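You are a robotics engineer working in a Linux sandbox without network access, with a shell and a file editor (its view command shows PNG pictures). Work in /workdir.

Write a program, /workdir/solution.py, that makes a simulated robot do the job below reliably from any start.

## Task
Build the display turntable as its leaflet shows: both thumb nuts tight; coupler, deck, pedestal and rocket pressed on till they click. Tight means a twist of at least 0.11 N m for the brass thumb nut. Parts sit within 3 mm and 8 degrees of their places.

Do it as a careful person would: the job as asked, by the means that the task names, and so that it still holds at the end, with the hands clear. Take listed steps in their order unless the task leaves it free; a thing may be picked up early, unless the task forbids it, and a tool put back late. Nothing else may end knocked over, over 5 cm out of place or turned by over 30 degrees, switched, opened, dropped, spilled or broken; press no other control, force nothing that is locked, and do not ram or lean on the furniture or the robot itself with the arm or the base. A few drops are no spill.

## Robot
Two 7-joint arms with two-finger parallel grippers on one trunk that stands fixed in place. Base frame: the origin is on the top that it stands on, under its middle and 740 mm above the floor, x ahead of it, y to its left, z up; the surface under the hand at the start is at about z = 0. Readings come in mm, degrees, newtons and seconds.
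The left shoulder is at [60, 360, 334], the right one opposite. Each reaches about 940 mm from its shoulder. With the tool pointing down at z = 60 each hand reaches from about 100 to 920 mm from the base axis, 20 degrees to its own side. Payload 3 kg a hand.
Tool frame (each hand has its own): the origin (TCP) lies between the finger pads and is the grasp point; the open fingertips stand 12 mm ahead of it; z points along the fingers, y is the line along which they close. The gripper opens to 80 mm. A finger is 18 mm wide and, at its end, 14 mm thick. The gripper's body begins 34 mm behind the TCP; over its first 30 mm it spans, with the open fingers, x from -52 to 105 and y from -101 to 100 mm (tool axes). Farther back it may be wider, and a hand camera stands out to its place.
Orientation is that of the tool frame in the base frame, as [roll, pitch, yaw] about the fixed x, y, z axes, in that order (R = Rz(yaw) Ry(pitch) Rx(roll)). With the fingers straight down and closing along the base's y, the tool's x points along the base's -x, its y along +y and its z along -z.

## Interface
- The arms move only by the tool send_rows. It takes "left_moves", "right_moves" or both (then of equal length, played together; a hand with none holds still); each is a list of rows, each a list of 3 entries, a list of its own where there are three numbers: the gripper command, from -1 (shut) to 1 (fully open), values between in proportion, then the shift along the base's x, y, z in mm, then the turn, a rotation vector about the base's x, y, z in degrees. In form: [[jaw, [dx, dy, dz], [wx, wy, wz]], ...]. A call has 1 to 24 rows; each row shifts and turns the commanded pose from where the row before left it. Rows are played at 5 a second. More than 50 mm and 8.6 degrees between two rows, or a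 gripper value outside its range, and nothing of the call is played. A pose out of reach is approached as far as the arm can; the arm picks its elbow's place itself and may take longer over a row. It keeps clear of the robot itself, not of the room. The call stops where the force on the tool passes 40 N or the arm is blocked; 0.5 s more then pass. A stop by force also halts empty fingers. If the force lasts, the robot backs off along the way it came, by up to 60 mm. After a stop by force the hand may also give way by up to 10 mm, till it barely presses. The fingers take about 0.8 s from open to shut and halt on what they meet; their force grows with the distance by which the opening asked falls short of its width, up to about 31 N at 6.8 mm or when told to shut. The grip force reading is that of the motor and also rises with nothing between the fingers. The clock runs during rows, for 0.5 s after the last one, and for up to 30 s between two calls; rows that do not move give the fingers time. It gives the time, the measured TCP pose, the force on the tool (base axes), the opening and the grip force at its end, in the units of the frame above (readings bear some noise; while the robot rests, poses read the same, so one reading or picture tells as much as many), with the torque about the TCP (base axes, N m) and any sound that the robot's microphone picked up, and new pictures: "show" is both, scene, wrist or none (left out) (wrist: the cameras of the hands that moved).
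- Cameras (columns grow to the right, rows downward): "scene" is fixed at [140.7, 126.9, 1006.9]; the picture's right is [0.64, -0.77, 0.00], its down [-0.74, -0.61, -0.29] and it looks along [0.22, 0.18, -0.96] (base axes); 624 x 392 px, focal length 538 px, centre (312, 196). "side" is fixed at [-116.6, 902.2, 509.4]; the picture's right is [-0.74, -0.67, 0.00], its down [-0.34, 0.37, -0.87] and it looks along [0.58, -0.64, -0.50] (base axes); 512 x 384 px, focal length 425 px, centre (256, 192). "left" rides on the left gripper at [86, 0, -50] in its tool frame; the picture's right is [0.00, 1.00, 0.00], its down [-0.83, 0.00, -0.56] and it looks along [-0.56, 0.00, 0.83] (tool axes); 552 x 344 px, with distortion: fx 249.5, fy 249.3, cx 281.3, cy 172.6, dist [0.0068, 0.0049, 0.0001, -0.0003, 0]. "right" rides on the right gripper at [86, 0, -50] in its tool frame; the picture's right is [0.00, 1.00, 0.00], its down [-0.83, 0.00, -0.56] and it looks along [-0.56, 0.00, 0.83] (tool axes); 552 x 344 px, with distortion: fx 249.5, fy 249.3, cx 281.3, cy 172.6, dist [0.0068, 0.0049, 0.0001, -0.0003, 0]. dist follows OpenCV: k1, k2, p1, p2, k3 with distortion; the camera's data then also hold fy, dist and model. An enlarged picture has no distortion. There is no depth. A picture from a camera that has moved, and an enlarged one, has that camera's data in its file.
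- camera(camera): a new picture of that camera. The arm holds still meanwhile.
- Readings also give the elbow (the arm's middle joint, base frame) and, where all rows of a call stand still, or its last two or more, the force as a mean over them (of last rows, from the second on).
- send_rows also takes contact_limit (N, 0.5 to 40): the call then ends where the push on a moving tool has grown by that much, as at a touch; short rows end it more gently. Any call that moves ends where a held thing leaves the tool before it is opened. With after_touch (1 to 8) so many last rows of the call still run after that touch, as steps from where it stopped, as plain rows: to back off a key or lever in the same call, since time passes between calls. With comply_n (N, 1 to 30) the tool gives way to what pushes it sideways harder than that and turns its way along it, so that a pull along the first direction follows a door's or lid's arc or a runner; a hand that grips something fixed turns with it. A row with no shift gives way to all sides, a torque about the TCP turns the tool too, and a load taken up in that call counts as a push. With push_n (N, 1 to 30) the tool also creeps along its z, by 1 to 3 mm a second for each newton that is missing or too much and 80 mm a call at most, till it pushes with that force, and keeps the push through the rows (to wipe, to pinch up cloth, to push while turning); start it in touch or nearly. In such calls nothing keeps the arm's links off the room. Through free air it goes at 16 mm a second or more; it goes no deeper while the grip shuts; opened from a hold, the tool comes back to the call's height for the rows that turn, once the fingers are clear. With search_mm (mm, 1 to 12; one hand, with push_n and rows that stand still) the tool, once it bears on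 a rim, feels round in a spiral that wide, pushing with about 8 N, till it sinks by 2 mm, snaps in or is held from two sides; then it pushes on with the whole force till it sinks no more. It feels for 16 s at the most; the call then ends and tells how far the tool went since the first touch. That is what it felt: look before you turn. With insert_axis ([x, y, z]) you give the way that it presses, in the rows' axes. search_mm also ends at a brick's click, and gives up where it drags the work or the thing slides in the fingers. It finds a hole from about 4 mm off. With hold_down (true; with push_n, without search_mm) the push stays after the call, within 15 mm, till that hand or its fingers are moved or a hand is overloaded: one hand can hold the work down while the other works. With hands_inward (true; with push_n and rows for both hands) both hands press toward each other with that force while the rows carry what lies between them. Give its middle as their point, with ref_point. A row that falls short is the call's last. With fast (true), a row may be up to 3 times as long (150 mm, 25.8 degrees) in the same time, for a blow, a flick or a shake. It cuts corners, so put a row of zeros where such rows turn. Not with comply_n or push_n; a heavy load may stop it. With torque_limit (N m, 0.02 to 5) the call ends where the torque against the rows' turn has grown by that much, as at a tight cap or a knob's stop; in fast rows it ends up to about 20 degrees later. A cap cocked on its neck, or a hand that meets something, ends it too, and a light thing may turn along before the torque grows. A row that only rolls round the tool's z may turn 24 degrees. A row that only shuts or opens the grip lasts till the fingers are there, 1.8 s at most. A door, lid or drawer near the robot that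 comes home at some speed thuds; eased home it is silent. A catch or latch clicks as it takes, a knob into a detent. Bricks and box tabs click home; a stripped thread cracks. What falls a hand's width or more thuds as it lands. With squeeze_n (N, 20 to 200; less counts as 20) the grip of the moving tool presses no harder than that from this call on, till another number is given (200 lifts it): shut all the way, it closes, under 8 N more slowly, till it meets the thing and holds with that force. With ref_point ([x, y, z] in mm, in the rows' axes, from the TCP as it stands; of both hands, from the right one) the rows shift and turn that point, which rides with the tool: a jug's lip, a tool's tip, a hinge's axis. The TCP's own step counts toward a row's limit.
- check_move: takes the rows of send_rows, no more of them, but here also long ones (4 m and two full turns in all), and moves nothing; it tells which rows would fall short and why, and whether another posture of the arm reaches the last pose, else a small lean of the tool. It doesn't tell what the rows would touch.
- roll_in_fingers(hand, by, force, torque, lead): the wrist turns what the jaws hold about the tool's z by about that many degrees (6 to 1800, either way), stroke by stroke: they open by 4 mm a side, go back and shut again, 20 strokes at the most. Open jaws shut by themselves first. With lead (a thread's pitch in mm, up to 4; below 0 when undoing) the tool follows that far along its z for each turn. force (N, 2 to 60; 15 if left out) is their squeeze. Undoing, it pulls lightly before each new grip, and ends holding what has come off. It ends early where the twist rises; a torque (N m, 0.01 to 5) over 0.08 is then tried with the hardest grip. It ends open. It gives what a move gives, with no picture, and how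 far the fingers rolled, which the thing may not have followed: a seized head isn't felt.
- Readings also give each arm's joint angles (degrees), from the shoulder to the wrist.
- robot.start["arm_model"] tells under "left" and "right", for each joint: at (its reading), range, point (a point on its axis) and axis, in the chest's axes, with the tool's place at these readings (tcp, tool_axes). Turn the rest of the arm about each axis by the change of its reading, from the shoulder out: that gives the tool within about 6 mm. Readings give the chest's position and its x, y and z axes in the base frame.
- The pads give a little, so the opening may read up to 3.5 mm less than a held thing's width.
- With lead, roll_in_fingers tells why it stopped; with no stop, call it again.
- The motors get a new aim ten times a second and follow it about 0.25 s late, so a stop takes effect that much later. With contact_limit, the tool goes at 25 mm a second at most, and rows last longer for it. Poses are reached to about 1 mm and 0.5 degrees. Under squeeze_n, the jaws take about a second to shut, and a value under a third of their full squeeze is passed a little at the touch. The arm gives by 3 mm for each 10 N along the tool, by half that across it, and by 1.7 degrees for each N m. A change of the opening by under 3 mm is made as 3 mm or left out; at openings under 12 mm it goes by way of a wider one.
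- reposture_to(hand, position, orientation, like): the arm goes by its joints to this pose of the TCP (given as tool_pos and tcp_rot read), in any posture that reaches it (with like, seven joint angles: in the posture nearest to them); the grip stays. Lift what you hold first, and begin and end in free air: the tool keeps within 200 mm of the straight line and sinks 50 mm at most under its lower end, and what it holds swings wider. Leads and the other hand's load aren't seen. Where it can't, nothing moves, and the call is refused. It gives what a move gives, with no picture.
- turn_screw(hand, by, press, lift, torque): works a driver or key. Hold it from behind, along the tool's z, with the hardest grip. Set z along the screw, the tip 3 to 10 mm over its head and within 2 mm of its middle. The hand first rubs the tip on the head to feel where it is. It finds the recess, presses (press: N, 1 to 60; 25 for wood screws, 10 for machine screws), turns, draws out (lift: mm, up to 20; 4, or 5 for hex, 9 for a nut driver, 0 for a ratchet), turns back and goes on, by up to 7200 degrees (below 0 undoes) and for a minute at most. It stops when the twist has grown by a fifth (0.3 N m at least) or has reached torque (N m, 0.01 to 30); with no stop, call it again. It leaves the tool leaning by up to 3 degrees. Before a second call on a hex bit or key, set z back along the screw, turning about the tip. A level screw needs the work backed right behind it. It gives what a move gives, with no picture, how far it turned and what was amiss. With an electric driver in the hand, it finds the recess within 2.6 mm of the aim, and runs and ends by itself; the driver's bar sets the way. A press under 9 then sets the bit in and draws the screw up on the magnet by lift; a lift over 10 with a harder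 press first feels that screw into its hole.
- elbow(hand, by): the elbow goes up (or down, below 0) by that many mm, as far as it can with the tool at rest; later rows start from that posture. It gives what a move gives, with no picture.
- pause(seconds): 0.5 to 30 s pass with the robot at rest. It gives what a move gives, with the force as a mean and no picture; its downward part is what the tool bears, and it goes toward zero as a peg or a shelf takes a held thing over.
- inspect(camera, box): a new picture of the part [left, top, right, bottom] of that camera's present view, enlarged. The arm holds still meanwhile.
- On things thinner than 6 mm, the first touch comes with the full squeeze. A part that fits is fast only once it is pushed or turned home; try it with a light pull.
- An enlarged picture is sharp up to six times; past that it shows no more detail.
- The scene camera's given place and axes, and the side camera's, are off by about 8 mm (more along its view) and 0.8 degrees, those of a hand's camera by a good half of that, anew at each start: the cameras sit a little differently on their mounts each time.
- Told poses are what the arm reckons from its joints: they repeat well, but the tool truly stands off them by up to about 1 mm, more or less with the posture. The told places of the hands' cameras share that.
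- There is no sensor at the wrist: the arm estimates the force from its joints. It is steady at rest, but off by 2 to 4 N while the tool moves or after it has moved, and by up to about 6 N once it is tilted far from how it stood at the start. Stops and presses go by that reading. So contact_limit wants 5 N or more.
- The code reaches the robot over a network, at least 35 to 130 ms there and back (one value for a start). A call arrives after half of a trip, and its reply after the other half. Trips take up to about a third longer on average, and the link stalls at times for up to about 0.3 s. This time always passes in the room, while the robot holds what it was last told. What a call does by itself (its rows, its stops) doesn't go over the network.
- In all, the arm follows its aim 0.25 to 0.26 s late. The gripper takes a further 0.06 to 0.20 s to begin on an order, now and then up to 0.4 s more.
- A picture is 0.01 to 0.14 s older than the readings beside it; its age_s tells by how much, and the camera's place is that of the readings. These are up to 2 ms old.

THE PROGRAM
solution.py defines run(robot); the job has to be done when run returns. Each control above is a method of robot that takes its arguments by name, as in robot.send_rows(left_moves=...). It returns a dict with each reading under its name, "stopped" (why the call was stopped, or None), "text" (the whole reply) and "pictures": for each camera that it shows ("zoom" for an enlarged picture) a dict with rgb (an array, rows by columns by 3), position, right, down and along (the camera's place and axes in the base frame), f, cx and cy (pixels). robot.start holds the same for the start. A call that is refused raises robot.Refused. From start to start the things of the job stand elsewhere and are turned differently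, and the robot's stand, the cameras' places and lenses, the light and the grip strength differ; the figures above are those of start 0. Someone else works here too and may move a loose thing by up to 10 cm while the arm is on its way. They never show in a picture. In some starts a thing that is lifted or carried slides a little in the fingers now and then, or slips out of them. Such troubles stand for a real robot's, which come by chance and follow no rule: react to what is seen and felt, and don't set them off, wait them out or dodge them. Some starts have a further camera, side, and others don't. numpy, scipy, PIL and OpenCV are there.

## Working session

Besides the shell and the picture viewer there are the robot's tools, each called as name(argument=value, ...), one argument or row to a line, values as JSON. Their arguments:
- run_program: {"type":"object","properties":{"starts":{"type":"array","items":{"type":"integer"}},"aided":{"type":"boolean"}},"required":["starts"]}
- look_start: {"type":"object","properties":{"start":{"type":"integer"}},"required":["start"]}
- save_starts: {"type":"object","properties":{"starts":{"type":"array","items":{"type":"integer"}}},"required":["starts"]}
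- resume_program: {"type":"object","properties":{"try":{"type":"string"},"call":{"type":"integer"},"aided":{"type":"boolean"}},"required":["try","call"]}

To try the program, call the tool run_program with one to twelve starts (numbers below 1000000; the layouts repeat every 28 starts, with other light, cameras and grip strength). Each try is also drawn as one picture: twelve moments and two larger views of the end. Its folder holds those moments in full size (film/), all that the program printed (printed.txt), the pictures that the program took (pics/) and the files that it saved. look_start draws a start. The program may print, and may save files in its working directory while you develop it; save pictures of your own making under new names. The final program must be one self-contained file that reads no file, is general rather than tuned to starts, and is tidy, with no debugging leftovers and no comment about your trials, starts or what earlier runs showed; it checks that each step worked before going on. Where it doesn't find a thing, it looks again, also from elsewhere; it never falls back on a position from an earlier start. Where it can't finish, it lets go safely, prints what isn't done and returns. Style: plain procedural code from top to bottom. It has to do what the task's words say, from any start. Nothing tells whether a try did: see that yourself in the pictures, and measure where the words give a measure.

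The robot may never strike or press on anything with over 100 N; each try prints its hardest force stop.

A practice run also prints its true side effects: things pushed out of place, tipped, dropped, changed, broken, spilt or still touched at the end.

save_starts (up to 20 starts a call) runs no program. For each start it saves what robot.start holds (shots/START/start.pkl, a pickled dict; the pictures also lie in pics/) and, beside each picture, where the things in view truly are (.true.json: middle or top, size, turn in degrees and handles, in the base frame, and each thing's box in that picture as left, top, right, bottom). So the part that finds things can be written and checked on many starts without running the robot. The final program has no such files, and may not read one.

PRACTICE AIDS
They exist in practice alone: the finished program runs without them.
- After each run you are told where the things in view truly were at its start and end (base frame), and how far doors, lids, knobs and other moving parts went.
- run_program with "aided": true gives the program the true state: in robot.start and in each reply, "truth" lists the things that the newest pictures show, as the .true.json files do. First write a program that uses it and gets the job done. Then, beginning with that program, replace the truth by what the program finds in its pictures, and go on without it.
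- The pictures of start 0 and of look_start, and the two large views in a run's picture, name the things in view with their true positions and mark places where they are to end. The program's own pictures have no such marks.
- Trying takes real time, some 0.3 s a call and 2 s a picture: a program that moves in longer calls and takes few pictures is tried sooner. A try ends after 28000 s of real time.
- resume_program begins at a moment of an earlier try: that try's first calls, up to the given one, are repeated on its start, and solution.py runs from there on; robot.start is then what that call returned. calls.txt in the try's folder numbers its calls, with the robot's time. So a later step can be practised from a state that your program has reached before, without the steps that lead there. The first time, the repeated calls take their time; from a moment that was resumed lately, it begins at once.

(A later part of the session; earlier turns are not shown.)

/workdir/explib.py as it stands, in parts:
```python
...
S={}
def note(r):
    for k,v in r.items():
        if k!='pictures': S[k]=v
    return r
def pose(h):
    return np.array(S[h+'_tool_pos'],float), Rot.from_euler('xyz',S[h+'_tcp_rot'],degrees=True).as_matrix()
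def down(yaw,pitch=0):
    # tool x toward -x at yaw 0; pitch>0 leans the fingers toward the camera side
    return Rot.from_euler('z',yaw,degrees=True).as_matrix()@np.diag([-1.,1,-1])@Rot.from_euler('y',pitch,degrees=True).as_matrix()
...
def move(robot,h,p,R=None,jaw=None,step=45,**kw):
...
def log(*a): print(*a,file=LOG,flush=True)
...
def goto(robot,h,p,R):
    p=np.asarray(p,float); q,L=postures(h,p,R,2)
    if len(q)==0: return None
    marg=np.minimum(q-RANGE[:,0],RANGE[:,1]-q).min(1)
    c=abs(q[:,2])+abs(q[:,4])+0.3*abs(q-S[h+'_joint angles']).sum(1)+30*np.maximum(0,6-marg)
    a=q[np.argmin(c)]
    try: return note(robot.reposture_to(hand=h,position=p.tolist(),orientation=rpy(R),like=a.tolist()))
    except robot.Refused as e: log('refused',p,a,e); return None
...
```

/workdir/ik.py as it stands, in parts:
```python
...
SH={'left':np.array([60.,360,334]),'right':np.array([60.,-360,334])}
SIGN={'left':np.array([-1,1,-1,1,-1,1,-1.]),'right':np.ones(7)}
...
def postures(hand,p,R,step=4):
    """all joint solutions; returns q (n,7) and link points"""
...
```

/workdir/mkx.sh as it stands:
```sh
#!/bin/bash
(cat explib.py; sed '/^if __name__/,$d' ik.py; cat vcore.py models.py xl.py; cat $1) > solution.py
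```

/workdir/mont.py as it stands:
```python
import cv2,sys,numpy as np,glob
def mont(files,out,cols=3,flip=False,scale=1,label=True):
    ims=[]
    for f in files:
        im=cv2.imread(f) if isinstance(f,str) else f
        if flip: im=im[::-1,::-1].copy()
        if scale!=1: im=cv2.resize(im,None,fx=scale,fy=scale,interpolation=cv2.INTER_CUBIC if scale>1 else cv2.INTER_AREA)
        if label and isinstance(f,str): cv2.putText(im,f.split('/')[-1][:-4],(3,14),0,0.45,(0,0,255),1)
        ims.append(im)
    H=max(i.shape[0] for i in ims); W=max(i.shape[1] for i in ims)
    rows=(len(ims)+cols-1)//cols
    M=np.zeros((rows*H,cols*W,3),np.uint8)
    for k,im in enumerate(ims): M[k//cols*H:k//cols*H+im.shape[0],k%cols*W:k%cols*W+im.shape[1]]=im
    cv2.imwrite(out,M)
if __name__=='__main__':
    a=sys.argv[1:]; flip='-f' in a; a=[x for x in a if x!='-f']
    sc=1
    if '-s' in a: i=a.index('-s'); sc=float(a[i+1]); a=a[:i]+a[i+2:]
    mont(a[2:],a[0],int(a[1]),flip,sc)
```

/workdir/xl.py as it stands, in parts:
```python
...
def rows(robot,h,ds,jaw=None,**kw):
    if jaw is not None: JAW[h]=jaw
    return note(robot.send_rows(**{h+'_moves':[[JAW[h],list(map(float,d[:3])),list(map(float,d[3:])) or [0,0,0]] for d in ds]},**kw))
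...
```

```bash
cd /workdir && cat e12.py e11.py e7.py; python3 -c "
import pickle
d=pickle.load(open('shots/3/start.pkl','rb'))
print(d.keys()); print(d['arm_model']); 
for k,p in d['pictures'].items(): print(k,{a:b for a,b in p.items() if a!='rgb'})
print(d['text'])
"
```

```text
def tr(r,n): return [(t['name'].split()[-1],t['centre'],t['yaw'],t['tilt']) for t in r.get('truth',[]) if t['name'].split()[-1] in n]
def run(robot):
    note(robot.start); h='right'; JAW[h]=1
    PL=frame((294.3,117.2,-0.1),(0,0,-93))
    P,v=locate(robot,h,'pedestal',frame((391,-66,0)),70,60,200); G=grab(robot,h,'pedestal',P,v,(0,0,15),60,44); assert S[h+'_opening']>5
    p=pose(h)[0]; move(robot,h,[294,117,p[2]],step=25); move(robot,h,[294,117,107],step=10); assert S[h+'_opening']>5
    r=rows(robot,h,[[0,0,0]]*3,push_n=28,search_mm=4); log('ped',st(h,r))
    rows(robot,h,[[0,0,0]],jaw=0.4); move(robot,h,pose(h)[0]+[0,0,100],step=25,jaw=1)
    Q,v=locate(robot,h,'pedestal',frame((293.3,116.7,72.7)),70,60,200,(0,0,25),sig=(2,2,0.5,0,0,0))
    best=None
    q,R=lookpose([419,-149,15],200,20); goto(robot,h,q,R); note(robot.pause(seconds=0.5)); v=look(robot,h,[419,-149,15],100)
    for a in (-7,173,83,-97):
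        T=frame((419,-149,15),(0,0,a))@frame(turn=(0,102,0))@frame((0,0,-43.5))
        T,sc=fit([v],MOD['rocket'],T,np.array([3,3,1,2,2,3]),[3,2,1.2,0.7,0.4,0.3],about=(0,0,43)); log(a,vec(T),sc)
        if best is None or sc>best[0]: best=sc,T
    T=best[1]; shot('r',v,[(MOD['rocket'],T)])
    ax=T[:3,2]; y=unit(np.cross([0,0,1.],ax)); dn=np.cross(y,ax); phi=np.radians(57)
    z=-np.cos(phi)*ax+np.sin(phi)*dn; x=np.cross(y,z)
    if x[2]<0: x,y=-x,-y
    W=np.eye(4); W[:3,:3]=np.c_[x,y,z]; W[:3,3]=moved(T,(0,0,45))-3.5*z; log(W)
    off=toolT(h)[:3,3]-v['tool'][:3,3]
    r=goto(robot,h,W[:3,3]+off+[0,0,120],W[:3,:3]); log(st(h,r),S[h+'_joint angles'])
    move(robot,h,W[:3,3]+off+[0,0,40],W[:3,:3],jaw=-0.05); r=move(robot,h,W[:3,3]+off,W[:3,:3],step=10,contact_limit=10); log('at',st(h,r))
    rows(robot,h,[[0,0,0]],jaw=-1,squeeze_n=200); r=rows(robot,h,[[0,0,0]]); log('grab',st(h,r)); assert S[h+'_opening']>5
    G=inv(W)@T; move(robot,h,pose(h)[0]+[0,0,10],step=5); move(robot,h,pose(h)[0]+[0,0,180],step=25)
    G=inhand(robot,h,'rocket',G,100,(0,0,35))
    for a in (-93,-3,87,177):
        goal=frame((Q[0,3],Q[1,3],102.7),(0,0,a)); U=goal@inv(G); log(a,U[:3,2],len(postures(h,U[:3,3],U[:3,:3])[0]))
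        if U[1,2]>0.5: break
    r=goto(robot,h,U[:3,3]+[0,0,70],U[:3,:3]); log(st(h,r),S[h+'_joint angles']); note(robot.pause(seconds=0.5))
    G=inhand(robot,h,'rocket',G,100,(0,0,35))
    v=look(robot,h,moved(Q,(0,0,25)),70); Q,sc=fit([v],MOD['pedestal'],Q,np.array([1,1,0.5,0,0,0]),[2,1,0.5,0.3]); log('ped',vec(Q),sc); shot('p',v,[(MOD['pedestal'],Q)])
    goal[:2,3]=Q[:2,3]
    r=shift_to(robot,h,v,frame((0,0,15))@goal@inv(G),step=15); v=look(robot,h,moved(goal,(0,0,15)),70); shot('hover',v,[(MOD['pedestal'],Q),(MOD['rocket'],v['tool']@G)]); log('err',vec(inv(goal)@v['tool']@G),tr(robot.camera(camera=h),['rocket','pedestal']))
    r=rows(robot,h,[[0,0,-2]]*10,contact_limit=6); log('down',st(h,r),tr(robot.camera(camera=h),['rocket']))
    for f in (8,14,22,30):
        r=rows(robot,h,[[0,0,0]]*5,push_n=f,insert_axis=[0,0,-1],**(dict(search_mm=3) if f==8 else {})); log('push',f,st(h,r),tr(robot.camera(camera=h),['rocket']))
    rows(robot,h,[[0,0,0]],jaw=0); move(robot,h,pose(h)[0]-80*U[:3,2],step=15); log(tr(robot.camera(camera=h),['rocket','plinth']))
def tr(r,n): return [(t['name'].split()[-1],t['centre'],t['yaw'],t['tilt']) for t in r.get('truth',[]) if t['name'].split()[-1] in n]
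def run(robot):
    note(robot.start); h='left'
    assert goto(robot,'right',[400,-380,350],down(0))
    C=frame((230,404.2,0),(0,0,-153.5)); R=down(15,45); p=np.array([230,404.2,29.5])+1.8*np.array([0.966,0.259,0])
    r=goto(robot,h,[380,440,250],R); log(st(h,r),S[h+'_joint angles'])
    r=goto(robot,h,p-70*R[:,2],R); log(st(h,r),S[h+'_joint angles']); note(robot.pause(seconds=0.5))
    v=look(robot,h,moved(C,(0,0,12)),90); C,sc=fit([v],MOD['coupler'],C,np.array([3,3,0.3,0,0,3]),[2,1,0.5,0.3],screens=[(fingers(80),v['tool'])]); log(vec(C),sc); shot('c',v,[(MOD['coupler'],C)])
    p=moved(C,(0,0,29.5))+1.8*np.array([0.966,0.259,0])+toolT(h)[:3,3]-v['tool'][:3,3]
    r=move(robot,h,p,R,jaw=-0.45,step=10,contact_limit=10); log('at',st(h,r),S[h+'_joint angles'])
    rows(robot,h,[[0,0,0]],jaw=-1,squeeze_n=200); r=rows(robot,h,[[0,0,0]]); log('grab',st(h,r)); assert S[h+'_opening']>5
    v=look(robot,h,moved(C,(0,0,12)),90); G=inv(v['tool'])@C
    r=move(robot,h,pose(h)[0]+[50,15,90],step=15); log('lift',st(h,r)); G=inhand(robot,h,'coupler',G,90)
    R=down(75,45); r=goto(robot,h,[385,255,130],R); log(st(h,r)); G=inhand(robot,h,'coupler',G,90)
    r=move(robot,h,[385,255,27],R,step=10,contact_limit=6); log('set',st(h,r))
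    v=look(robot,h,[385,255,12],90); C=v['tool']@G; log(vec(C))
    rows(robot,h,[[0,0,0]],jaw=-0.45); move(robot,h,pose(h)[0]-90*R[:,2],step=15); log(tr(robot.camera(camera=h),['coupler']))
    C=frame(np.r_[C[:2,3],0],(0,0,vec(C)[5]))
    goto(robot,'left',[120,820,420],down(80)); h='right'
    PL=frame((294.9,118.2,-0.1),(0,0,-93))
    for name,P,at,yaw,w,z,size in (('coupler',C,26.5,60,10,63,90),('deck',frame((211,-76,0)),17,60,30,80,170),('pedestal',frame((391,-66,0)),15,60,44,90,70)):
        P,v=locate(robot,h,name,P,size,yaw,200)
        G=grab(robot,h,name,P,v,(0,0,at),yaw,w)
        assert S[h+'_opening']>5
        goal=inv(PL)@frame(moved(PL,(0,0,z)),(0,0,60-yaw))@frame(turn=vec(P)[3:])
        G,PL2,v=carry(robot,h,name,G,PL,goal,4 if name=='coupler' else 14,size,(0,0,12),sig=(0.7,0.5,2,1,1,3))
        r=rows(robot,h,[[0,0,-2]]*20,contact_limit=6); log('down',st(h,r),tr(robot.camera(camera=h),[name]))
        for f in (8,12,18,24,30):
            r=rows(robot,h,[[0,0,0]]*4,push_n=f); log('push',f,st(h,r),tr(robot.camera(camera=h),[name]))
        rows(robot,h,[[0,0,0]],jaw=(w+12)/40-1); move(robot,h,pose(h)[0]+[0,0,100],step=15); log(tr(robot.camera(camera=h),[name,'plinth']))
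def tr(r): return [(t['name'].split()[-1],t['centre'],t['yaw']) for t in r.get('truth',[]) if t['name'].split()[-1] in('nut','plinth')]
def run(robot):
    note(robot.start); h='right'; JAW[h]=-0.3
    move(robot,h,pose(h)[0]+[0,0,150],step=25); goto(robot,h,[400,-350,350],down(0)); h='left'
    PL=frame((294.3,116,-0.1),(0,0,-91))
    P=frame((426.5,331.5,0))
    P,v=locate(robot,h,'nut',P,40,-30,180)
    G=grab(robot,h,'nut',P,v,(0,0,16),-30,18)
    goal=inv(PL)@frame(moved(PL,(*STUDS[1],47.5)),(0,0,30))
    G,PL,v=carry(robot,h,'nut',G,PL,goal,12,40,(0,0,6),sig=(0.5,0.3,2,0,0,0))
    r=rows(robot,h,[[0,0,-1.5]]*10,contact_limit=6); log('down',st(h,r),S[h+"_joint angles"],tr(robot.camera(camera=h)))
    shut,opn=-1,-0.3
    one=[[shut,[0,0,0],[0,0,-24]]]*5+[[opn,[0,0,0],[0,0,0]]]+[[opn,[0,0,0],[0,0,24]]]*4+[[opn,[0,0,-0.7/3],[0,0,24]]]+[[shut,[0,0,0],[0,0,0]]]
    for k in range(8):
        r=note(robot.send_rows(left_moves=one*2)); log(k,st(h,r),tr(robot.camera(camera=h)))
    r=note(robot.roll_in_fingers(hand=h,by=900,force=60,torque=0.2,lead=0.7)); log('roll',st(h,r),tr(robot.camera(camera=h)))
    r=note(robot.roll_in_fingers(hand=h,by=60,force=60,torque=0.15,lead=0.7)); log('roll',st(h,r),tr(robot.camera(camera=h)))
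    for k in range(2):
        rows(robot,h,[[0,0,0]],jaw=-1,squeeze_n=200)
        r=rows(robot,h,[[0,0,0,0,0,-5]]*6); log('more',st(h,r),tr(robot.camera(camera=h)))
        rows(robot,h,[[0,0,0]],jaw=-0.3); rows(robot,h,[[0,0,0,0,0,15]]*2)
dict_keys(['stopped', 'text', 'time', 'left_tool_pos', 'left_tcp_rot', 'left_ft_force', 'left_moment', 'left_opening', 'left_grip_force', 'left_joint angles', 'left_elbow', 'right_tool_pos', 'right_tcp_rot', 'right_ft_force', 'right_moment', 'right_opening', 'right_grip_force', 'right_joint angles', 'right_elbow', 'chest position', 'chest axes', 'pictures', 'arm_model'])
{'left': {'at': [-33.19, -35.65, 3.13, 160.03, 2.21, 55.58, -31.89], 'range': [[-164.0, 164.0], [-99.0, 99.0], [-164.0, 164.0], [6.0, 174.0], [-164.0, 164.0], [-33.0, 179.0], [-209.0, 119.0]], 'point': [[60.0, 360.0, 0.0], [60.0, 360.0, 0.0], [-94.1, 259.2, 256.8], [-35.6, 292.1, 304.8], [274.6, 481.4, 155.9], [274.6, 481.4, 155.9], [349.3, 527.9, 48.9]], 'axis': [[0.0, 0.0, -1.0], [-0.5475, 0.8368, 0.0], [0.4877, 0.3191, -0.8126], [-0.5095, 0.8599, 0.0318], [-0.7005, -0.436, 0.565], [-0.5284, 0.849, 0.0], [-0.0003, -0.0001, 1.0]], 'slides': [False, False, False, False, False, False, False], 'tcp': [349.3, 527.9, -51.1], 'tool_axes': [[-1.0, -0.0001, -0.0003], [-0.0001, 1.0, 0.0001], [0.0003, 0.0001, -1.0]]}, 'right': {'at': [30.36, 21.57, 4.33, 89.65, -1.72, 68.85, 35.0], 'range': [[-164.0, 164.0], [-99.0, 99.0], [-164.0, 164.0], [6.0, 174.0], [-164.0, 164.0], [-33.0, 179.0], [-209.0, 119.0]], 'point': [[60.0, -360.0, 0.0], [60.0, -360.0, 0.0], [160.2, -301.3, 293.9], [223.1, -257.2, 263.7], [542.2, -36.7, 202.0], [542.2, -36.7, 202.0], [614.3, 13.7, 95.0]], 'axis': [[0.0, 0.0, 1.0], [-0.5054, 0.8629, 0.0], [0.3172, 0.1858, 0.93], [-0.5646, 0.8249, 0.0278], [0.7639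, 0.535, -0.3609], [-0.5737, 0.819, -0.0002], [0.0, -0.0002, -1.0]], 'slides': [False, False, False, False, False, False, False], 'tcp': [614.3, 13.7, -5.0], 'tool_axes': [[-1.0, -0.0002, 0.0], [-0.0002, 1.0, -0.0002], [0.0, -0.0002, -1.0]]}}
scene {'position': array([ 1.1200e+02, -2.0000e-01,  1.0473e+03]), 'right': array([ 0.7522, -0.659 ,  0.    ]), 'down': array([-0.6218, -0.7098, -0.331 ]), 'along': array([ 0.2181,  0.2489, -0.9436]), 'f': 538.0, 'cx': 312.0, 'cy': 196.0, 'age_s': 0.106}
right {'position': array([528.1,  13.4, 379.1]), 'right': array([ 4.e-04,  1.e+00, -0.e+00]), 'down': array([ 8.270e-01, -3.000e-04,  5.622e-01]), 'along': array([ 5.622e-01, -2.000e-04, -8.270e-01]), 'f': 249.5, 'cx': 281.3, 'cy': 172.6, 'fy': 249.3, 'dist': array([ 0.0068,  0.0049,  0.0001, -0.0003,  0.    ]), 'model': 'radial', 'age_s': 0.034}
left {'position': array([262.5, 528.4, 332.9]), 'right': array([4.e-04, 1.e+00, 4.e-04]), 'down': array([ 8.270e-01, -6.000e-04,  5.623e-01]), 'along': array([ 5.623e-01,  1.000e-04, -8.270e-01]), 'f': 249.5, 'cx': 281.3, 'cy': 172.6, 'fy': 249.3, 'dist': array([ 0.0068,  0.0049,  0.0001, -0.0003,  0.    ]), 'model': 'radial', 'age_s': 0.035}
side {'position': array([ 508.2, 1128.8,  387.5]), 'right': array([-0.9748,  0.2229,  0.    ]), 'down': array([ 0.0643,  0.2813, -0.9575]), 'along': array([-0.2134, -0.9334, -0.2885]), 'f': 527.5, 'cx': 256.0, 'cy': 192.0, 'age_s': 0.063}
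time: 0.0
left_tool_pos: [349.2, 527.8, 282.9]
left_tcp_rot: [-180.0, 0.0, 180.0]
left_ft_force: [0.0, 0.0, 0.0]
left_moment: [0.0, 0.0, 0.0]
left_opening: 80.1
left_grip_force: 0.0
left_joint angles: [-33.2, -35.6, 3.1, 160.0, 2.2, 55.6, -31.9]
left_elbow: [-36.0, 292.1, 639.0]
right_tool_pos: [614.2, 13.6, 328.8]
right_tcp_rot: [180.0, 0.0, 180.0]
right_ft_force: [0.0, 0.0, 0.0]
right_moment: [0.0, 0.0, 0.0]
right_opening: 80.1
right_grip_force: 0.0
right_joint angles: [30.4, 21.6, 4.3, 89.7, -1.7, 68.8, 35.0]
right_elbow: [223.2, -256.9, 598.1]
chest position: [0.0, -0.1, 333.9]
chest axes: [[1.0, 0.0, 0.0], [0.0, 1.0, 0.0], [0.0, 0.0, 1.0]]
```

```bash
cd /workdir && cat > e13.py <<'EOF'
import time,re
def ask(robot,h,p,R):
    p0,R0=pose(h); w=Rot.from_matrix(R@R0.T).as_rotvec(degrees=True)
    r=robot.check_move(**{h+'_moves':[[-0.2,(np.array(p,float)-p0).tolist(),w.tolist()]]})
    t=r['text']
    return t
def run(robot):
    note(robot.start)
    move(robot,'right',pose('right')[0]+[0,0,100]); goto(robot,'right',[400,-450,400],down(0))
    goto(robot,'left',[400,380,250],down(0)); rows(robot,'left',[[0,0,0]],jaw=-0.2)
    D=[]; t0=time.time()
    for p in ((169,402,30),(129,459,12),(242,372,46)):
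        for pitch in (0,15,30,45,55):
            s=''
            for yaw in range(-180,180,20):
                t=ask(robot,'left',p,down(yaw,pitch)); D.append(('left',p,yaw,pitch,t))
                s+=' .' if 'no clear' in t else ' o' if 'another' in t else ' ?' if 'short' in t else ' O'
            log(p,'%2d'%pitch,s,round(time.time()-t0,1))
    pickle.dump(D,open('D.pkl','wb'))
EOF
./mkx.sh e13.py; python3 -c "
import pickle
L=pickle.load(open('runs/009_start26/L.pkl','rb'))
for p in L: print(p['hand'],p['name'],p['rgb'].shape,round(p['f']),p['read'][p['hand']+'_opening'],p['read'][p['hand']+'_tool_pos'],p['read'][p['hand']+'_tcp_rot'])
"
```

```text
left plinth (347, 552, 3) 433 80.0 [317.3, 166.6, 179.3] [-179.6, 0.0, 59.9]
left plinth (347, 552, 3) 395 80.0 [293.7, 127.8, 113.6] [179.9, -0.3, 60.0]
left plinth (347, 552, 3) 430 80.0 [264.0, 166.8, 178.8] [179.9, 0.4, 119.9]
left plinth (347, 552, 3) 393 80.0 [285.7, 128.3, 113.0] [179.9, -0.3, 120.0]
left plinth (347, 552, 3) 432 80.0 [235.8, 119.7, 179.5] [-179.8, 0.4, 179.8]
left plinth (347, 552, 3) 393 80.0 [281.4, 120.0, 112.9] [179.9, -0.2, -179.7]
left plinth (347, 552, 3) 433 80.0 [262.4, 73.6, 179.2] [179.9, 0.1, -120.1]
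left plinth (347, 552, 3) 393 80.0 [285.2, 112.4, 113.3] [-179.9, -0.2, -120.1]
left plinth (347, 552, 3) 429 80.0 [316.6, 74.2, 177.0] [-179.8, 0.2, -61.4]
left plinth (347, 552, 3) 395 80.0 [294.3, 112.1, 113.3] [180.0, -0.3, -60.0]
left finger (347, 552, 3) 1019 80.0 [290.4, 119.6, 111.7] [179.7, 0.1, 180.0]
left finger (347, 552, 3) 1020 80.0 [290.4, 119.6, 111.7] [179.7, 0.1, 180.0]
left finger (347, 552, 3) 1019 40.0 [290.4, 119.7, 111.7] [-179.8, 0.2, -180.0]
left finger (347, 552, 3) 1019 40.0 [290.4, 119.7, 111.7] [-179.8, 0.2, -180.0]
left finger (347, 552, 3) 1020 20.0 [289.5, 120.1, 112.3] [179.8, -0.4, 180.0]
left finger (347, 552, 3) 1020 20.0 [289.5, 120.1, 112.3] [179.8, -0.4, 180.0]
right plinth (347, 552, 3) 459 80.0 [316.9, 149.0, 214.1] [-180.0, 0.0, 89.0]
right plinth (347, 552, 3) 613 80.0 [316.9, 149.0, 214.1] [-180.0, 0.0, 89.0]
right plinth (347, 552, 3) 432 80.0 [262.0, 166.2, 179.3] [-179.9, 0.1, 119.9]
right plinth (347, 552, 3) 393 80.0 [285.9, 127.8, 112.8] [-179.9, 0.1, 119.9]
right plinth (347, 552, 3) 433 80.0 [235.6, 120.0, 179.3] [179.6, -0.2, 180.0]
right plinth (347, 552, 3) 393 80.0 [281.6, 119.8, 113.0] [-179.9, -0.1, -179.9]
right plinth (347, 552, 3) 432 80.0 [263.1, 74.1, 178.8] [-180.0, 0.3, -120.0]
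right plinth (347, 552, 3) 395 80.0 [285.5, 111.7, 113.8] [-179.9, -0.1, -119.8]
right plinth (347, 552, 3) 433 80.0 [317.3, 73.0, 178.7] [-179.9, -0.1, -60.1]
right plinth (347, 552, 3) 393 80.0 [293.4, 112.2, 113.3] [-179.9, -0.1, -60.1]
right finger (347, 552, 3) 1019 80.0 [290.7, 119.8, 111.8] [179.6, 0.3, -179.8]
right finger (347, 552, 3) 1020 80.0 [290.7, 119.8, 111.8] [179.6, 0.3, -179.8]
right finger (347, 552, 3) 1019 40.0 [290.3, 120.5, 111.7] [-179.8, -0.1, 179.7]
right finger (347, 552, 3) 1019 40.0 [290.3, 120.5, 111.7] [-179.8, -0.1, 179.7]
right finger (347, 552, 3) 1020 20.0 [290.4, 119.7, 112.5] [-179.8, -0.1, -179.8]
right finger (347, 552, 3) 1020 20.0 [290.4, 119.7, 112.5] [-179.8, -0.1, -179.8]
```

run_program(
  starts=[26],
)

```text
start 26: the program ran to its end; ended at 21 s after 274 calls; force stops 0; side effects: none; picture: runs/029_start26/film.png
truly, at the start (base frame, mm): square turntable plinth middle [290.0, 120.0, 28.0], turned -90.0 degrees; teal gear motor middle [204.0, 287.0, 18.0], turned -74.0 degrees; nylon spacer middle [426.0, 386.0, 10.0], turned 93.0 degrees; nylon spacer middle [385.0, 270.0, 10.0], turned -149.0 degrees; roller post middle [378.0, 379.0, 21.0], turned -93.0 degrees; roller post middle [422.0, 168.0, 21.0], turned -78.0 degrees; roller post middle [445.0, 37.0, 21.0], turned -68.0 degrees; roller post middle [411.0, 74.0, 21.0], turned -83.0 degrees; brass thumb nut middle [364.0, 1.0, 7.0], turned -84.0 degrees; brass thumb nut middle [426.0, 332.0, 7.0], turned -22.0 degrees; cross coupler middle [229.0, 405.0, 13.0], turned -153.0 degrees; round card deck middle [211.0, -76.0, 10.0], turned 93.0 degrees; round pedestal middle [391.0, -66.0, 21.0], turned 81.0 degrees; model rocket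 middle [419.0, -149.0, 15.0], turned -7.0 degrees; turntable leaflet middle [584.0, 120.0, 133.0], turned -90.0 degrees; pin rack middle [340.0, 325.0, 7.0], turned -90.0 degrees
truly, at the end (base frame, mm): square turntable plinth middle [290.0, 120.0, 28.0], turned -90.0 degrees; teal gear motor middle [204.0, 287.0, 18.0], turned -74.0 degrees; nylon spacer middle [426.0, 386.0, 10.0], turned 93.0 degrees; nylon spacer middle [385.0, 270.0, 10.0], turned -149.0 degrees; roller post middle [378.0, 379.0, 21.0], turned -93.0 degrees; roller post middle [422.0, 168.0, 21.0], turned -78.0 degrees; roller post middle [445.0, 37.0, 21.0], turned -68.0 degrees; roller post middle [411.0, 74.0, 21.0], turned -83.0 degrees; brass thumb nut middle [364.0, 1.0, 7.0], turned -84.0 degrees; brass thumb nut middle [426.0, 332.0, 7.0], turned -22.0 degrees; cross coupler middle [229.0, 405.0, 13.0], turned -153.0 degrees; round card deck middle [211.0, -76.0, 10.0], turned 93.0 degrees; round pedestal middle [391.0, -66.0, 21.0], turned 81.0 degrees; model rocket middle [419.0, -149.0, 15.0], turned -7.0 degrees; pin rack middle [340.0, 325.0, 7.0], turned -90.0 degrees; turntable leaflet middle [584.0, 120.0, 133.0], turned -90.0 degrees
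```

```bash
cd /workdir; cat runs/029*/log.txt; python3 -c "
import pickle,re,collections
D=pickle.load(open('runs/029_start26/D.pkl','rb'))
c=collections.Counter(re.sub(r'-?[\d.]+','N',d[-1]) for d in D)
for k,v in c.most_common(): print(v,k)
"
```

```text
(169, 402, 30)  0  . . . . . . . . . . . . . . . . . . 3.7
(169, 402, 30) 15  . . . . . . . . . . . . . . . . . . 7.5
(169, 402, 30) 30  . . . . . . . . . . . . . . . . . . 11.2
(169, 402, 30) 45  . . . . . . . . . . . . . . . . . . 15.2
(169, 402, 30) 55  . . . . . . . . . . O O . . . . . . 19.1
(129, 459, 12)  0  . . . . . . . . . . . . . . . . . . 22.5
(129, 459, 12) 15  . . . . . . . . . . . . . . . . . . 25.9
(129, 459, 12) 30  . . . . . . . . . . . . . . . . . . 29.3
(129, 459, 12) 45  . . . . . . . . . . . . . . . . . . 32.8
(129, 459, 12) 55  . . . . . . . . . . O O O O O . . . 35.8
(242, 372, 46)  0  o o o o . . . o . . . . . . . . o o 39.1
(242, 372, 46) 15  . o o . . . . o o . . o o . . . . o 42.7
(242, 372, 46) 30  . . . . . . O O O O O O O . . . . . 46.2
(242, 372, 46) 45  . . . . . . O O O O O O O O . . . . 49.2
(242, 372, 46) 55  . . . . . . O O O O O O O O . . . . 52.5
122 left hand would fall short: row N (row N: the arm would meet the robot's body; short by N mm and N degrees; no clear posture reaches the last pose from here)
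60 left hand would fall short: row N (row N: the arm would meet the robot's body; short by N mm and N degrees; no clear posture reaches the last pose from here; it does with the tool turned by [N, N, N] degrees about the base axes)
30 every row is in reach
18 left hand would fall short: row N (row N: joint N, N at its end (N is at the shoulder); short by N mm and N degrees; no clear posture reaches the last pose from here)
14 left hand would fall short: row N (row N: the arm would meet the robot's body; short by N mm and N degrees; another posture of the arm reaches the last pose)
9 left hand would fall short: row N (row N: joint N at its end (N is at the shoulder); short by N mm and N degrees; no clear posture reaches the last pose from here; it does with the tool turned by [N, N, N] degrees about the base axes)
9 left hand would fall short: row N (row N: joint N at its end (N is at the shoulder); short by N mm and N degrees; no clear posture reaches the last pose from here)
8 left hand would fall short: row N (row N: joint N, N at its end (N is at the shoulder); short by N mm and N degrees; no clear posture reaches the last pose from here; it does with the tool turned by [N, N, N] degrees about the base axes)
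```

```bash
mkdir -p /workdir/src && cd /workdir
cat > kin2.py <<'EOF'
import numpy as np
from ik import *
def turn(v,axis,deg):
    t=np.radians(deg)[:,None]; return v*np.cos(t)+np.cross(axis,v)*np.sin(t)
def chain(hand,q):
    q=np.atleast_2d(q)*SIGN[hand]; ez=np.array([[0,0,1.]]); 
    a2=turn(np.array([[0,1.,0]]),ez,q[:,0]); up=turn(ez,a2,q[:,1]); a4=turn(a2,up,q[:,2]); f=turn(up,a4,q[:,3])
    a6=turn(a4,f,q[:,4]); z=turn(f,a6,q[:,5]); u=np.cross(a6,z); x=turn(u,z,q[:,6])
    E=SH[hand]+316*up+82.5*np.cross(a4,up); W=E+384*f-82.5*np.cross(a4,f)
    return dict(a2=a2,up=up,a4=a4,f=f,a6=a6,z=z,u=u,x=x,E=E,W=W,p=W+207*z-88*u)
if __name__=='__main__':
    for h in SH:
        R=down(30,20); q,L=postures(h,np.array([400,100,60.]),R,20); c=chain(h,q)
        print(abs(c['p']-[400,100,60]).max(),abs(c['x']-R[:,0]).max(),abs(c['z']-R[:,2]).max(),abs(c['E']-L['E']).max())
EOF
python3 kin2.py; python3 mont.py v/a.png 2 -s 1.5 shots/{0,3,9,22}/pics/000_side.png
```

```text
3.694822225952521e-13 4.440892098500626e-16 4.996003610813204e-16 1.4210854715202004e-13
1.9895196601282805e-13 6.661338147750939e-16 4.440892098500626e-16 1.1368683772161603e-13
```

View /workdir/v/a.png

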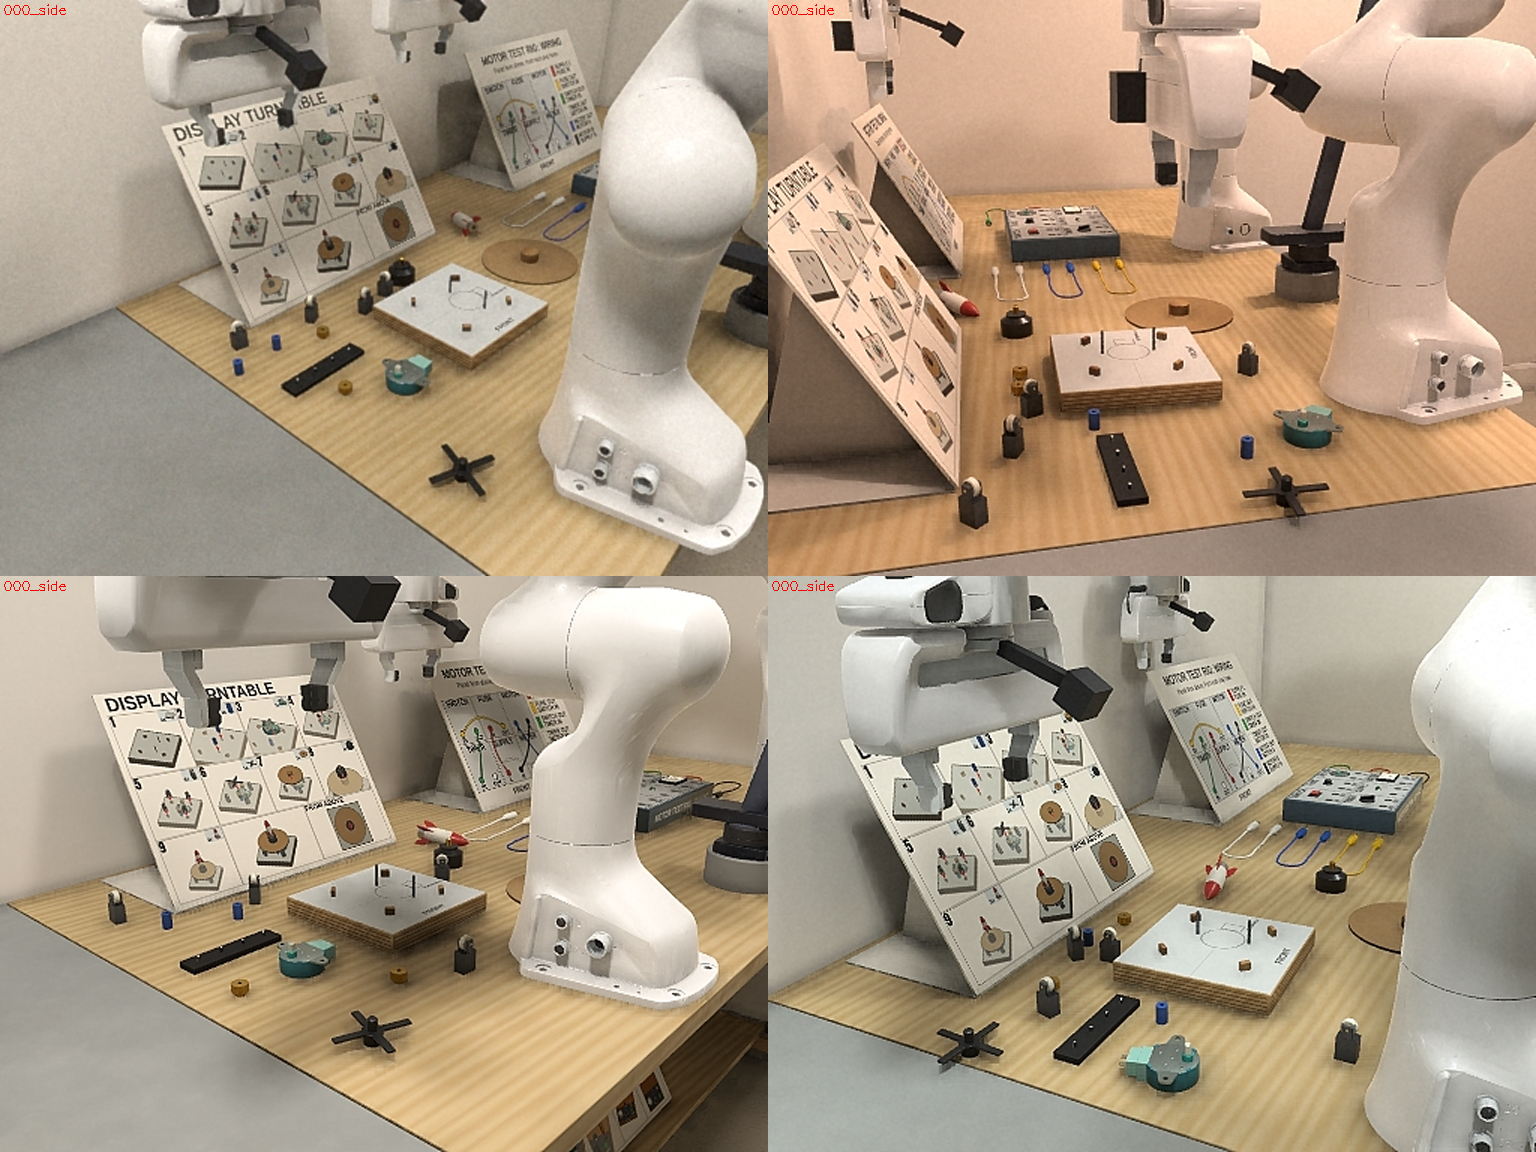

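```bash
cd /workdir && cat > e14.py <<'EOF'
def ask(robot,h,p,R):
    p0,R0=pose(h); w=Rot.from_matrix(R@R0.T).as_rotvec(degrees=True)
    return robot.check_move(**{h+'_moves':[[-0.2,(np.array(p,float)-p0).tolist(),w.tolist()]]})['text']
def run(robot):
    note(robot.start); rng=np.random.default_rng(1)
    move(robot,'right',pose('right')[0]+[0,0,100]); goto(robot,'right',[400,-450,400],down(0)); log(S['right_joint angles'])
    goto(robot,'left',[400,380,250],down(0)); rows(robot,'left',[[0,0,0]],jaw=-0.2)
    D=[]
    while len(D)<1500:
        r=rng.uniform(105,260); a=rng.uniform(-100,100); z=rng.choice([12,25,45,65,100])
        p=np.array([60+r*np.cos(np.radians(a)),360+r*np.sin(np.radians(a)),z])
        pitch=rng.uniform(-35,65); yaw=rng.uniform(-180,180)
        if abs(pitch)>15: yaw=a+rng.uniform(-75,75)+(180 if pitch<0 else 0)
        R=down(yaw,pitch)
        if len(postures('left',p,R,4)[0])==0: continue
        D.append(('left',p,yaw,pitch,ask(robot,'left',p,R),S['right_joint angles']))
    for k in range(300):
        p=np.array([rng.uniform(100,300),rng.uniform(-180,150),rng.choice([12,25,45])]); pitch=rng.choice([0,0,20,45]); yaw=rng.uniform(-180,180); R=down(yaw,pitch)
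        if len(postures('left',p,R,4)[0]): D.append(('left',p,yaw,pitch,ask(robot,'left',p,R),S['right_joint angles']))
    goto(robot,'left',[60,850,420],down(90)); log(S['left_joint angles'])
    goto(robot,'right',[400,50,250],down(60)); rows(robot,'right',[[0,0,0]],jaw=-0.2)
    n=len(D)
    while len(D)<n+500:
        p=np.array([rng.uniform(130,330),rng.uniform(200,480),rng.choice([12,25,45,65])]); pitch=rng.choice([0,0,0,15,-15,30,45]); yaw=rng.uniform(-180,180); R=down(yaw,pitch)
        if len(postures('right',p,R,4)[0]): D.append(('right',p,yaw,pitch,ask(robot,'right',p,R),S['left_joint angles']))
    pickle.dump(D,open('D.pkl','wb'))
EOF
./mkx.sh e14.py
```

```text
(no output)
```

run_program(
  starts=[26],
)

```text
start 26: the program ran to its end; ended at 148 s after 2303 calls; force stops 0; side effects: none; picture: runs/030_start26/film.png
truly, at the start (base frame, mm): square turntable plinth middle [290.0, 120.0, 28.0], turned -90.0 degrees; teal gear motor middle [204.0, 287.0, 18.0], turned -74.0 degrees; nylon spacer middle [426.0, 386.0, 10.0], turned 93.0 degrees; nylon spacer middle [385.0, 270.0, 10.0], turned -149.0 degrees; roller post middle [378.0, 379.0, 21.0], turned -93.0 degrees; roller post middle [422.0, 168.0, 21.0], turned -78.0 degrees; roller post middle [445.0, 37.0, 21.0], turned -68.0 degrees; roller post middle [411.0, 74.0, 21.0], turned -83.0 degrees; brass thumb nut middle [364.0, 1.0, 7.0], turned -84.0 degrees; brass thumb nut middle [426.0, 332.0, 7.0], turned -22.0 degrees; cross coupler middle [229.0, 405.0, 13.0], turned -153.0 degrees; round card deck middle [211.0, -76.0, 10.0], turned 93.0 degrees; round pedestal middle [391.0, -66.0, 21.0], turned 81.0 degrees; model rocket middle [419.0, -149.0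, 15.0], turned -7.0 degrees; turntable leaflet middle [584.0, 120.0, 133.0], turned -90.0 degrees; pin rack middle [340.0, 325.0, 7.0], turned -90.0 degrees
truly, at the end (base frame, mm): square turntable plinth middle [290.0, 120.0, 28.0], turned -90.0 degrees; teal gear motor middle [204.0, 287.0, 18.0], turned -74.0 degrees; nylon spacer middle [426.0, 386.0, 10.0], turned 93.0 degrees; nylon spacer middle [385.0, 270.0, 10.0], turned -149.0 degrees; roller post middle [378.0, 379.0, 21.0], turned -93.0 degrees; roller post middle [422.0, 168.0, 21.0], turned -78.0 degrees; roller post middle [445.0, 37.0, 21.0], turned -68.0 degrees; roller post middle [411.0, 74.0, 21.0], turned -83.0 degrees; brass thumb nut middle [364.0, 1.0, 7.0], turned -84.0 degrees; brass thumb nut middle [426.0, 332.0, 7.0], turned -22.0 degrees; cross coupler middle [229.0, 405.0, 13.0], turned -153.0 degrees; round card deck middle [211.0, -76.0, 10.0], turned 93.0 degrees; round pedestal middle [391.0, -66.0, 21.0], turned 81.0 degrees; model rocket middle [419.0, -149.0, 15.0], turned -7.0 degrees; turntable leaflet middle [584.0, 120.0, 133.0], turned -90.0 degrees; pin rack middle [340.0, 325.0, 7.0], turned -90.0 degrees
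```

```bash
cd /workdir; cat runs/030*/log.txt; cat > t6.py <<'EOF'
import pickle,numpy as np
from kin2 import *
from scipy.optimize import minimize
D=pickle.load(open('runs/030_start26/D.pkl','rb'))
ez=np.array([0,0,1.])
def spheres(hand,q,sg=1):
    c=chain(hand,q); n=len(c['p']); S=np.broadcast_to(SH[hand],(n,3)); W,E,p,x,z,f,a6=c['W'],c['E'],c['p'],c['x'],c['z'],c['f'],c['a6']*sg; y=np.cross(z,x); F=p-207*z
    near=[('base',S-334*ez+[0,0,h],72) for h in (0,40)]+[('basetop',S-334*ez+[0,0,h],62) for h in (85,130)]+[('back',S+[-80,0,-290],85)]+[('l1',S-h*ez,57) for h in (160,120)]+[('l1b',S-70*ez-35*sg*c['a2'],57)]+[('sh',S+s*c['a2'],57) for s in (-65,0,65)]+[('up',S+s*c['up'],57) for s in (70,130,190)]
    far=[('elb',E+s*c['a4'],55) for s in (-55,55)]+[('fore',W-s*f,57) for s in (310,260,210)]+[('bar',W-s*f+80*a6,32) for s in (160,110,60)]+[('w5',W+s*a6,50) for s in (75,30)]+[('w6',W-15*a6,48)]+[('l7',F+s*z,46) for s in (-35,15,65)]+[('fl',F+85*z+s*x,30) for s in (30,)]
    far+=[('hand',p-h*z+s*y,28) for s in (-75,-25,25,75) for h in (62,88)]+[('cam',p+88*x-52*z,19),('box',p-40*x-68*z,20),('fing',p-8*z+15*y,15),('fing',p-8*z-15*y,15)]
    return near,far
def arr(L): return np.stack([s[1] for s in L],1),np.array([s[2] for s in L],float),[s[0] for s in L]
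POLE=[('pole',np.array([[30,0,h]],float),16) for h in range(140,900,35)]+[('foot',np.array([[30,0,h]],float),58) for h in (20,60,100)]
def prep(sg):
    out=[]
    for h,p,yaw,pitch,t,qo in D:
        q,_=postures(h,p,down(yaw,pitch),3)
        if len(q)==0: continue
        near,far=spheres(h,q,sg); A,ra,na=arr(near); B,rb,nb=arr(far); o='right' if h=='left' else 'left'
        n2,f2=spheres(o,np.array(qo),sg); C,rc,nc=arr(n2+f2+POLE); nc=['o_'+a for a in nc]
        d1=np.linalg.norm(A[:,:,None]-B[:,None],axis=3)-ra[:,None]-rb
        d1[:,np.array(na)=='up',:5]=999
        d2=np.linalg.norm(C[:,:,None]-B[:,None],axis=3)-rc[:,None]-rb
        d3=(B[:,None,:,2]-rb)*0+999
        out.append((h,p,yaw,pitch,'no clear' not in t,np.concatenate([d1,d2],1).astype(np.float32),q,t))
    return out,na+nc,nb
if __name__=='__main__':
  for sg in (1,-1):
    O,NA,NB=prep(sg)
    cl=np.array([o[5].min((1,2)).max() for o in O]); ok=np.array([o[4] for o in O]); hand=np.array([o[0] for o in O]); ys=np.array([o[1][1] for o in O])
    for nm,m in (('near',(hand=='left')&(np.arange(len(O))<1500)),('pole',(hand=='left')&(np.arange(len(O))>=1500)),('right',hand=='right')):
        print(sg,nm,' '.join(f"{lo}:{ok[m&(cl>=lo)&(cl<lo+10)].sum()}/{(m&(cl>=lo)&(cl<lo+10)).sum()}" for lo in range(-50,80,10)),'>',ok[m&(cl>=80)].sum(),(m&(cl>=80)).sum())
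EOF
python3 t6.py
```

```text
[-12.6, -37.6, -1.9, 143.7, -1.0, 74.0, -13.9]
[-86.2, -12.9, -3.5, 119.9, -0.6, 72.9, 0.5]
1 near -50:3/16 -40:8/31 -30:8/48 -20:12/54 -10:13/52 0:24/95 10:27/116 20:39/111 30:73/131 40:99/115 50:87/87 60:99/99 70:71/71 > 464 464
1 pole -50:3/9 -40:5/10 -30:8/9 -20:12/12 -10:17/18 0:14/15 10:21/21 20:23/27 30:17/18 40:14/15 50:12/12 60:11/11 70:17/17 > 96 96
1 right -50:0/32 -40:0/26 -30:0/23 -20:1/33 -10:2/34 0:1/26 10:6/34 20:6/20 30:14/28 40:27/28 50:28/29 60:29/29 70:24/24 > 82 82
-1 near -50:3/16 -40:8/33 -30:8/51 -20:11/55 -10:14/53 0:24/96 10:31/118 20:37/107 30:70/126 40:103/117 50:89/89 60:95/95 70:73/73 > 461 461
-1 pole -50:3/9 -40:6/11 -30:8/9 -20:12/12 -10:17/18 0:15/16 10:19/19 20:25/30 30:16/17 40:13/13 50:12/12 60:13/13 70:17/17 > 94 94
-1 right -50:0/21 -40:0/26 -30:0/21 -20:1/26 -10:0/41 0:0/29 10:3/38 20:0/21 30:13/31 40:25/29 50:29/31 60:31/31 70:26/26 > 92 92
```

```bash
cd /workdir && cat > t7.py <<'EOF'
from t6 import *
import collections
O,NA,NB=prep(-1); NA=np.array(NA); NB=np.array(NB)
GA=list(dict.fromkeys(NA)); GB=list(dict.fromkeys(NB))
M=[np.stack([np.stack([o[5][:,NA==a][:,:,NB==b].min((1,2)) for b in GB],1) for a in GA],1) for o in O]
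ok=np.array([o[4] for o in O]); idx=np.cumsum([0]+[len(m) for m in M])[:-1]; MM=np.concatenate(M)
pickle.dump((MM,idx,ok,GA,GB,[o[:4]+(o[6],o[7]) for o in O]),open('/tmp/mm.pkl','wb'))
def clear(x): return np.maximum.reduceat((MM-x[:len(GA),None]-x[len(GA):]).min((1,2)),idx)
def loss(x): c=clear(x); return np.minimum(np.logaddexp(0,-np.where(ok,1,-1)*c/3),4).sum()+0.002*((x-x0)**2).sum()
x0=np.r_[np.full(len(GA),20.),np.zeros(len(GB))]; x=x0.copy(); best=loss(x)
for st in (16,8,4,2):
  for it in range(3):
    for i in range(len(x)):
        for s in (st,-st):
            y=x.copy(); y[i]+=s; l=loss(y)
            if l<best: best,x=l,y; break
  c=clear(x); print(st,best,((c>0)&~ok).sum(),((c<0)&ok).sum())
print(dict(zip(GA,x))); print(dict(zip(GB,x[len(GA):])))
for k in np.flatnonzero(((c>8)&~ok)|((c<-8)&ok))[:70]:
    m=M[k]-x[:len(GA),None]-x[len(GA):]; j=m.min((1,2)).argmax(); a,b=np.unravel_index(m[j].argmin(),m[j].shape)
    print(O[k][0],O[k][1].round(),round(O[k][2]),round(O[k][3]),ok[k],c[k].round(),GA[a],GB[b],O[k][6][j].round(),(m.min((1,2))>0).sum())
EOF
time python3 t7.py
```

```text
16 336.9459024538351 67 66
8 308.80733264648603 51 65
4 298.4487136272237 47 69
2 292.82394613795293 63 57
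{np.str_('base'): np.float64(34.0), np.str_('basetop'): np.float64(38.0), np.str_('back'): np.float64(18.0), np.str_('l1'): np.float64(28.0), np.str_('l1b'): np.float64(20.0), np.str_('sh'): np.float64(20.0), np.str_('up'): np.float64(20.0), np.str_('o_base'): np.float64(36.0), np.str_('o_basetop'): np.float64(44.0), np.str_('o_back'): np.float64(20.0), np.str_('o_l1'): np.float64(22.0), np.str_('o_l1b'): np.float64(18.0), np.str_('o_sh'): np.float64(32.0), np.str_('o_up'): np.float64(20.0), np.str_('o_elb'): np.float64(20.0), np.str_('o_fore'): np.float64(20.0), np.str_('o_bar'): np.float64(20.0), np.str_('o_w5'): np.float64(20.0), np.str_('o_w6'): np.float64(20.0), np.str_('o_l7'): np.float64(20.0), np.str_('o_fl'): np.float64(20.0), np.str_('o_hand'): np.float64(20.0), np.str_('o_cam'): np.float64(20.0), np.str_('o_box'): np.float64(20.0), np.str_('o_fing'): np.float64(20.0), np.str_('o_pole'): np.float64(-20.0), np.str_('o_foot'): np.float64(-38.0)}
{np.str_('elb'): np.float64(-4.0), np.str_('fore'): np.float64(-4.0), np.str_('bar'): np.float64(-2.0), np.str_('w5'): np.float64(-14.0), np.str_('w6'): np.float64(22.0), np.str_('l7'): np.float64(-10.0), np.str_('fl'): np.float64(0.0), np.str_('hand'): np.float64(0.0), np.str_('cam'): np.float64(-4.0), np.str_('box'): np.float64(-2.0), np.str_('fing'): np.float64(2.0)}
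left [210. 294. 100.] -25 15 True -12.0 basetop cam [  73.   15.  -55.  158. -159.  -30. -208.] 0
left [129. 185.  25.] -29 -7 False 12.0 base cam [  14.   14.   34.  171. -134.   14. -208.] 64
left [ 66. 147.  25.] -134 56 False 10.0 o_foot hand [-150.   99.  -61.  147.   65.   98.  -76.] 37
left [ 41. 173. 100.] -88 60 True -10.0 o_pole l7 [  9. -96. 104. 146.  56. 125. -61.] 0
left [ 52. 183.  25.] 74 -19 False 29.0 o_pole w6 [ 143.   41.  -55.  156. -121.  -33.  -76.] 15
left [ 71. 229. 100.] -128 58 False 12.0 basetop fing [-136.   96.  -67.  162.   58.  109.  -76.] 68
left [196. 213.  65.] -75 -10 False 10.0 basetop cam [-159.    1. -138.  173.  134.    3. -145.] 21
left [142. 176.  65.] -50 5 False 9.0 basetop cam [  94.   15.  -40.  159. -147.  -18. -208.] 53
left [ 57. 133.  45.] 48 -26 False 33.0 o_foot hand [ 159.    9.  -58.  170.  -14.   28. -199.] 38
left [ 51. 125.  25.] 42 -26 False 14.0 o_foot hand [ 154.   16.  -47.  169.   -4.   22. -208.] 46
left [159. 253. 100.] -79 18 True -9.0 basetop cam [  40.   10.   23.  160.  162.  -29. -178.] 0
left [154. 249.  65.] 111 -16 False 9.0 basetop box [ 116.   34.  -73.  166. -124.  -31.  -82.] 62
left [151. 456.  65.] 70 29 True -25.0 basetop cam [ -39.   27.  -24.  155. -154.  -33. -199.] 0
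left [141. 478.  45.] -126 -4 True -9.0 basetop box [ -48.    9.  -32.  174. -126.   -4.  -79.] 0
left [135. 126. 100.] -126 41 True -19.0 o_pole l7 [-163.   98.  -76.  157.   65.   94.  -88.] 0
left [ 76. 168. 100.] -121 58 False 17.0 o_pole l7 [-155.   96.  -72.  152.   53.  106.  -76.] 30
left [ 34. 203. 100.] -35 54 False 9.0 basetop hand [ -4. -93. 101. 163.  75. 138. -34.] 66
left [ 65. 206. 100.] -83 17 True -18.0 basetop cam [ 137.   17.  -57.  159. -155.  -31. -208.] 0
left [131. 509.  45.] 62 25 True -8.0 basetop cam [ -41.   31.  -28.  149. -158.  -31. -208.] 0
left [ 63. 221.  12.] -91 61 True -13.0 o_foot l7 [  9. -91. 121. 149.  67. 111. -58.] 0
left [ 213. -131.   12.] 116 45 False 76.0 o_foot l7 [ -20.   98.   62.  141. -162.   63. -103.] 45
left [205. -30.  12.] 157 45 False 10.0 o_pole l7 [ 129.   51.  -27.  150.   54.  -31. -142.] 133
left [ 256. -100.   12.] 141 45 False 62.0 o_pole l7 [ -20.   98.   64.  145. -161.   83.  -85.] 44
left [ 208. -110.   12.] 161 45 False 26.0 o_pole l7 [  -2.   98.   69.  141. -150.  108.  -61.] 81
right [228. 209.  12.] -115 45 False 43.0 o_base hand [  -7.   98.   67.  127. -155.   59. -103.] 71
real	2m53.188s
user	2m12.227s
sys	0m39.999s
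```

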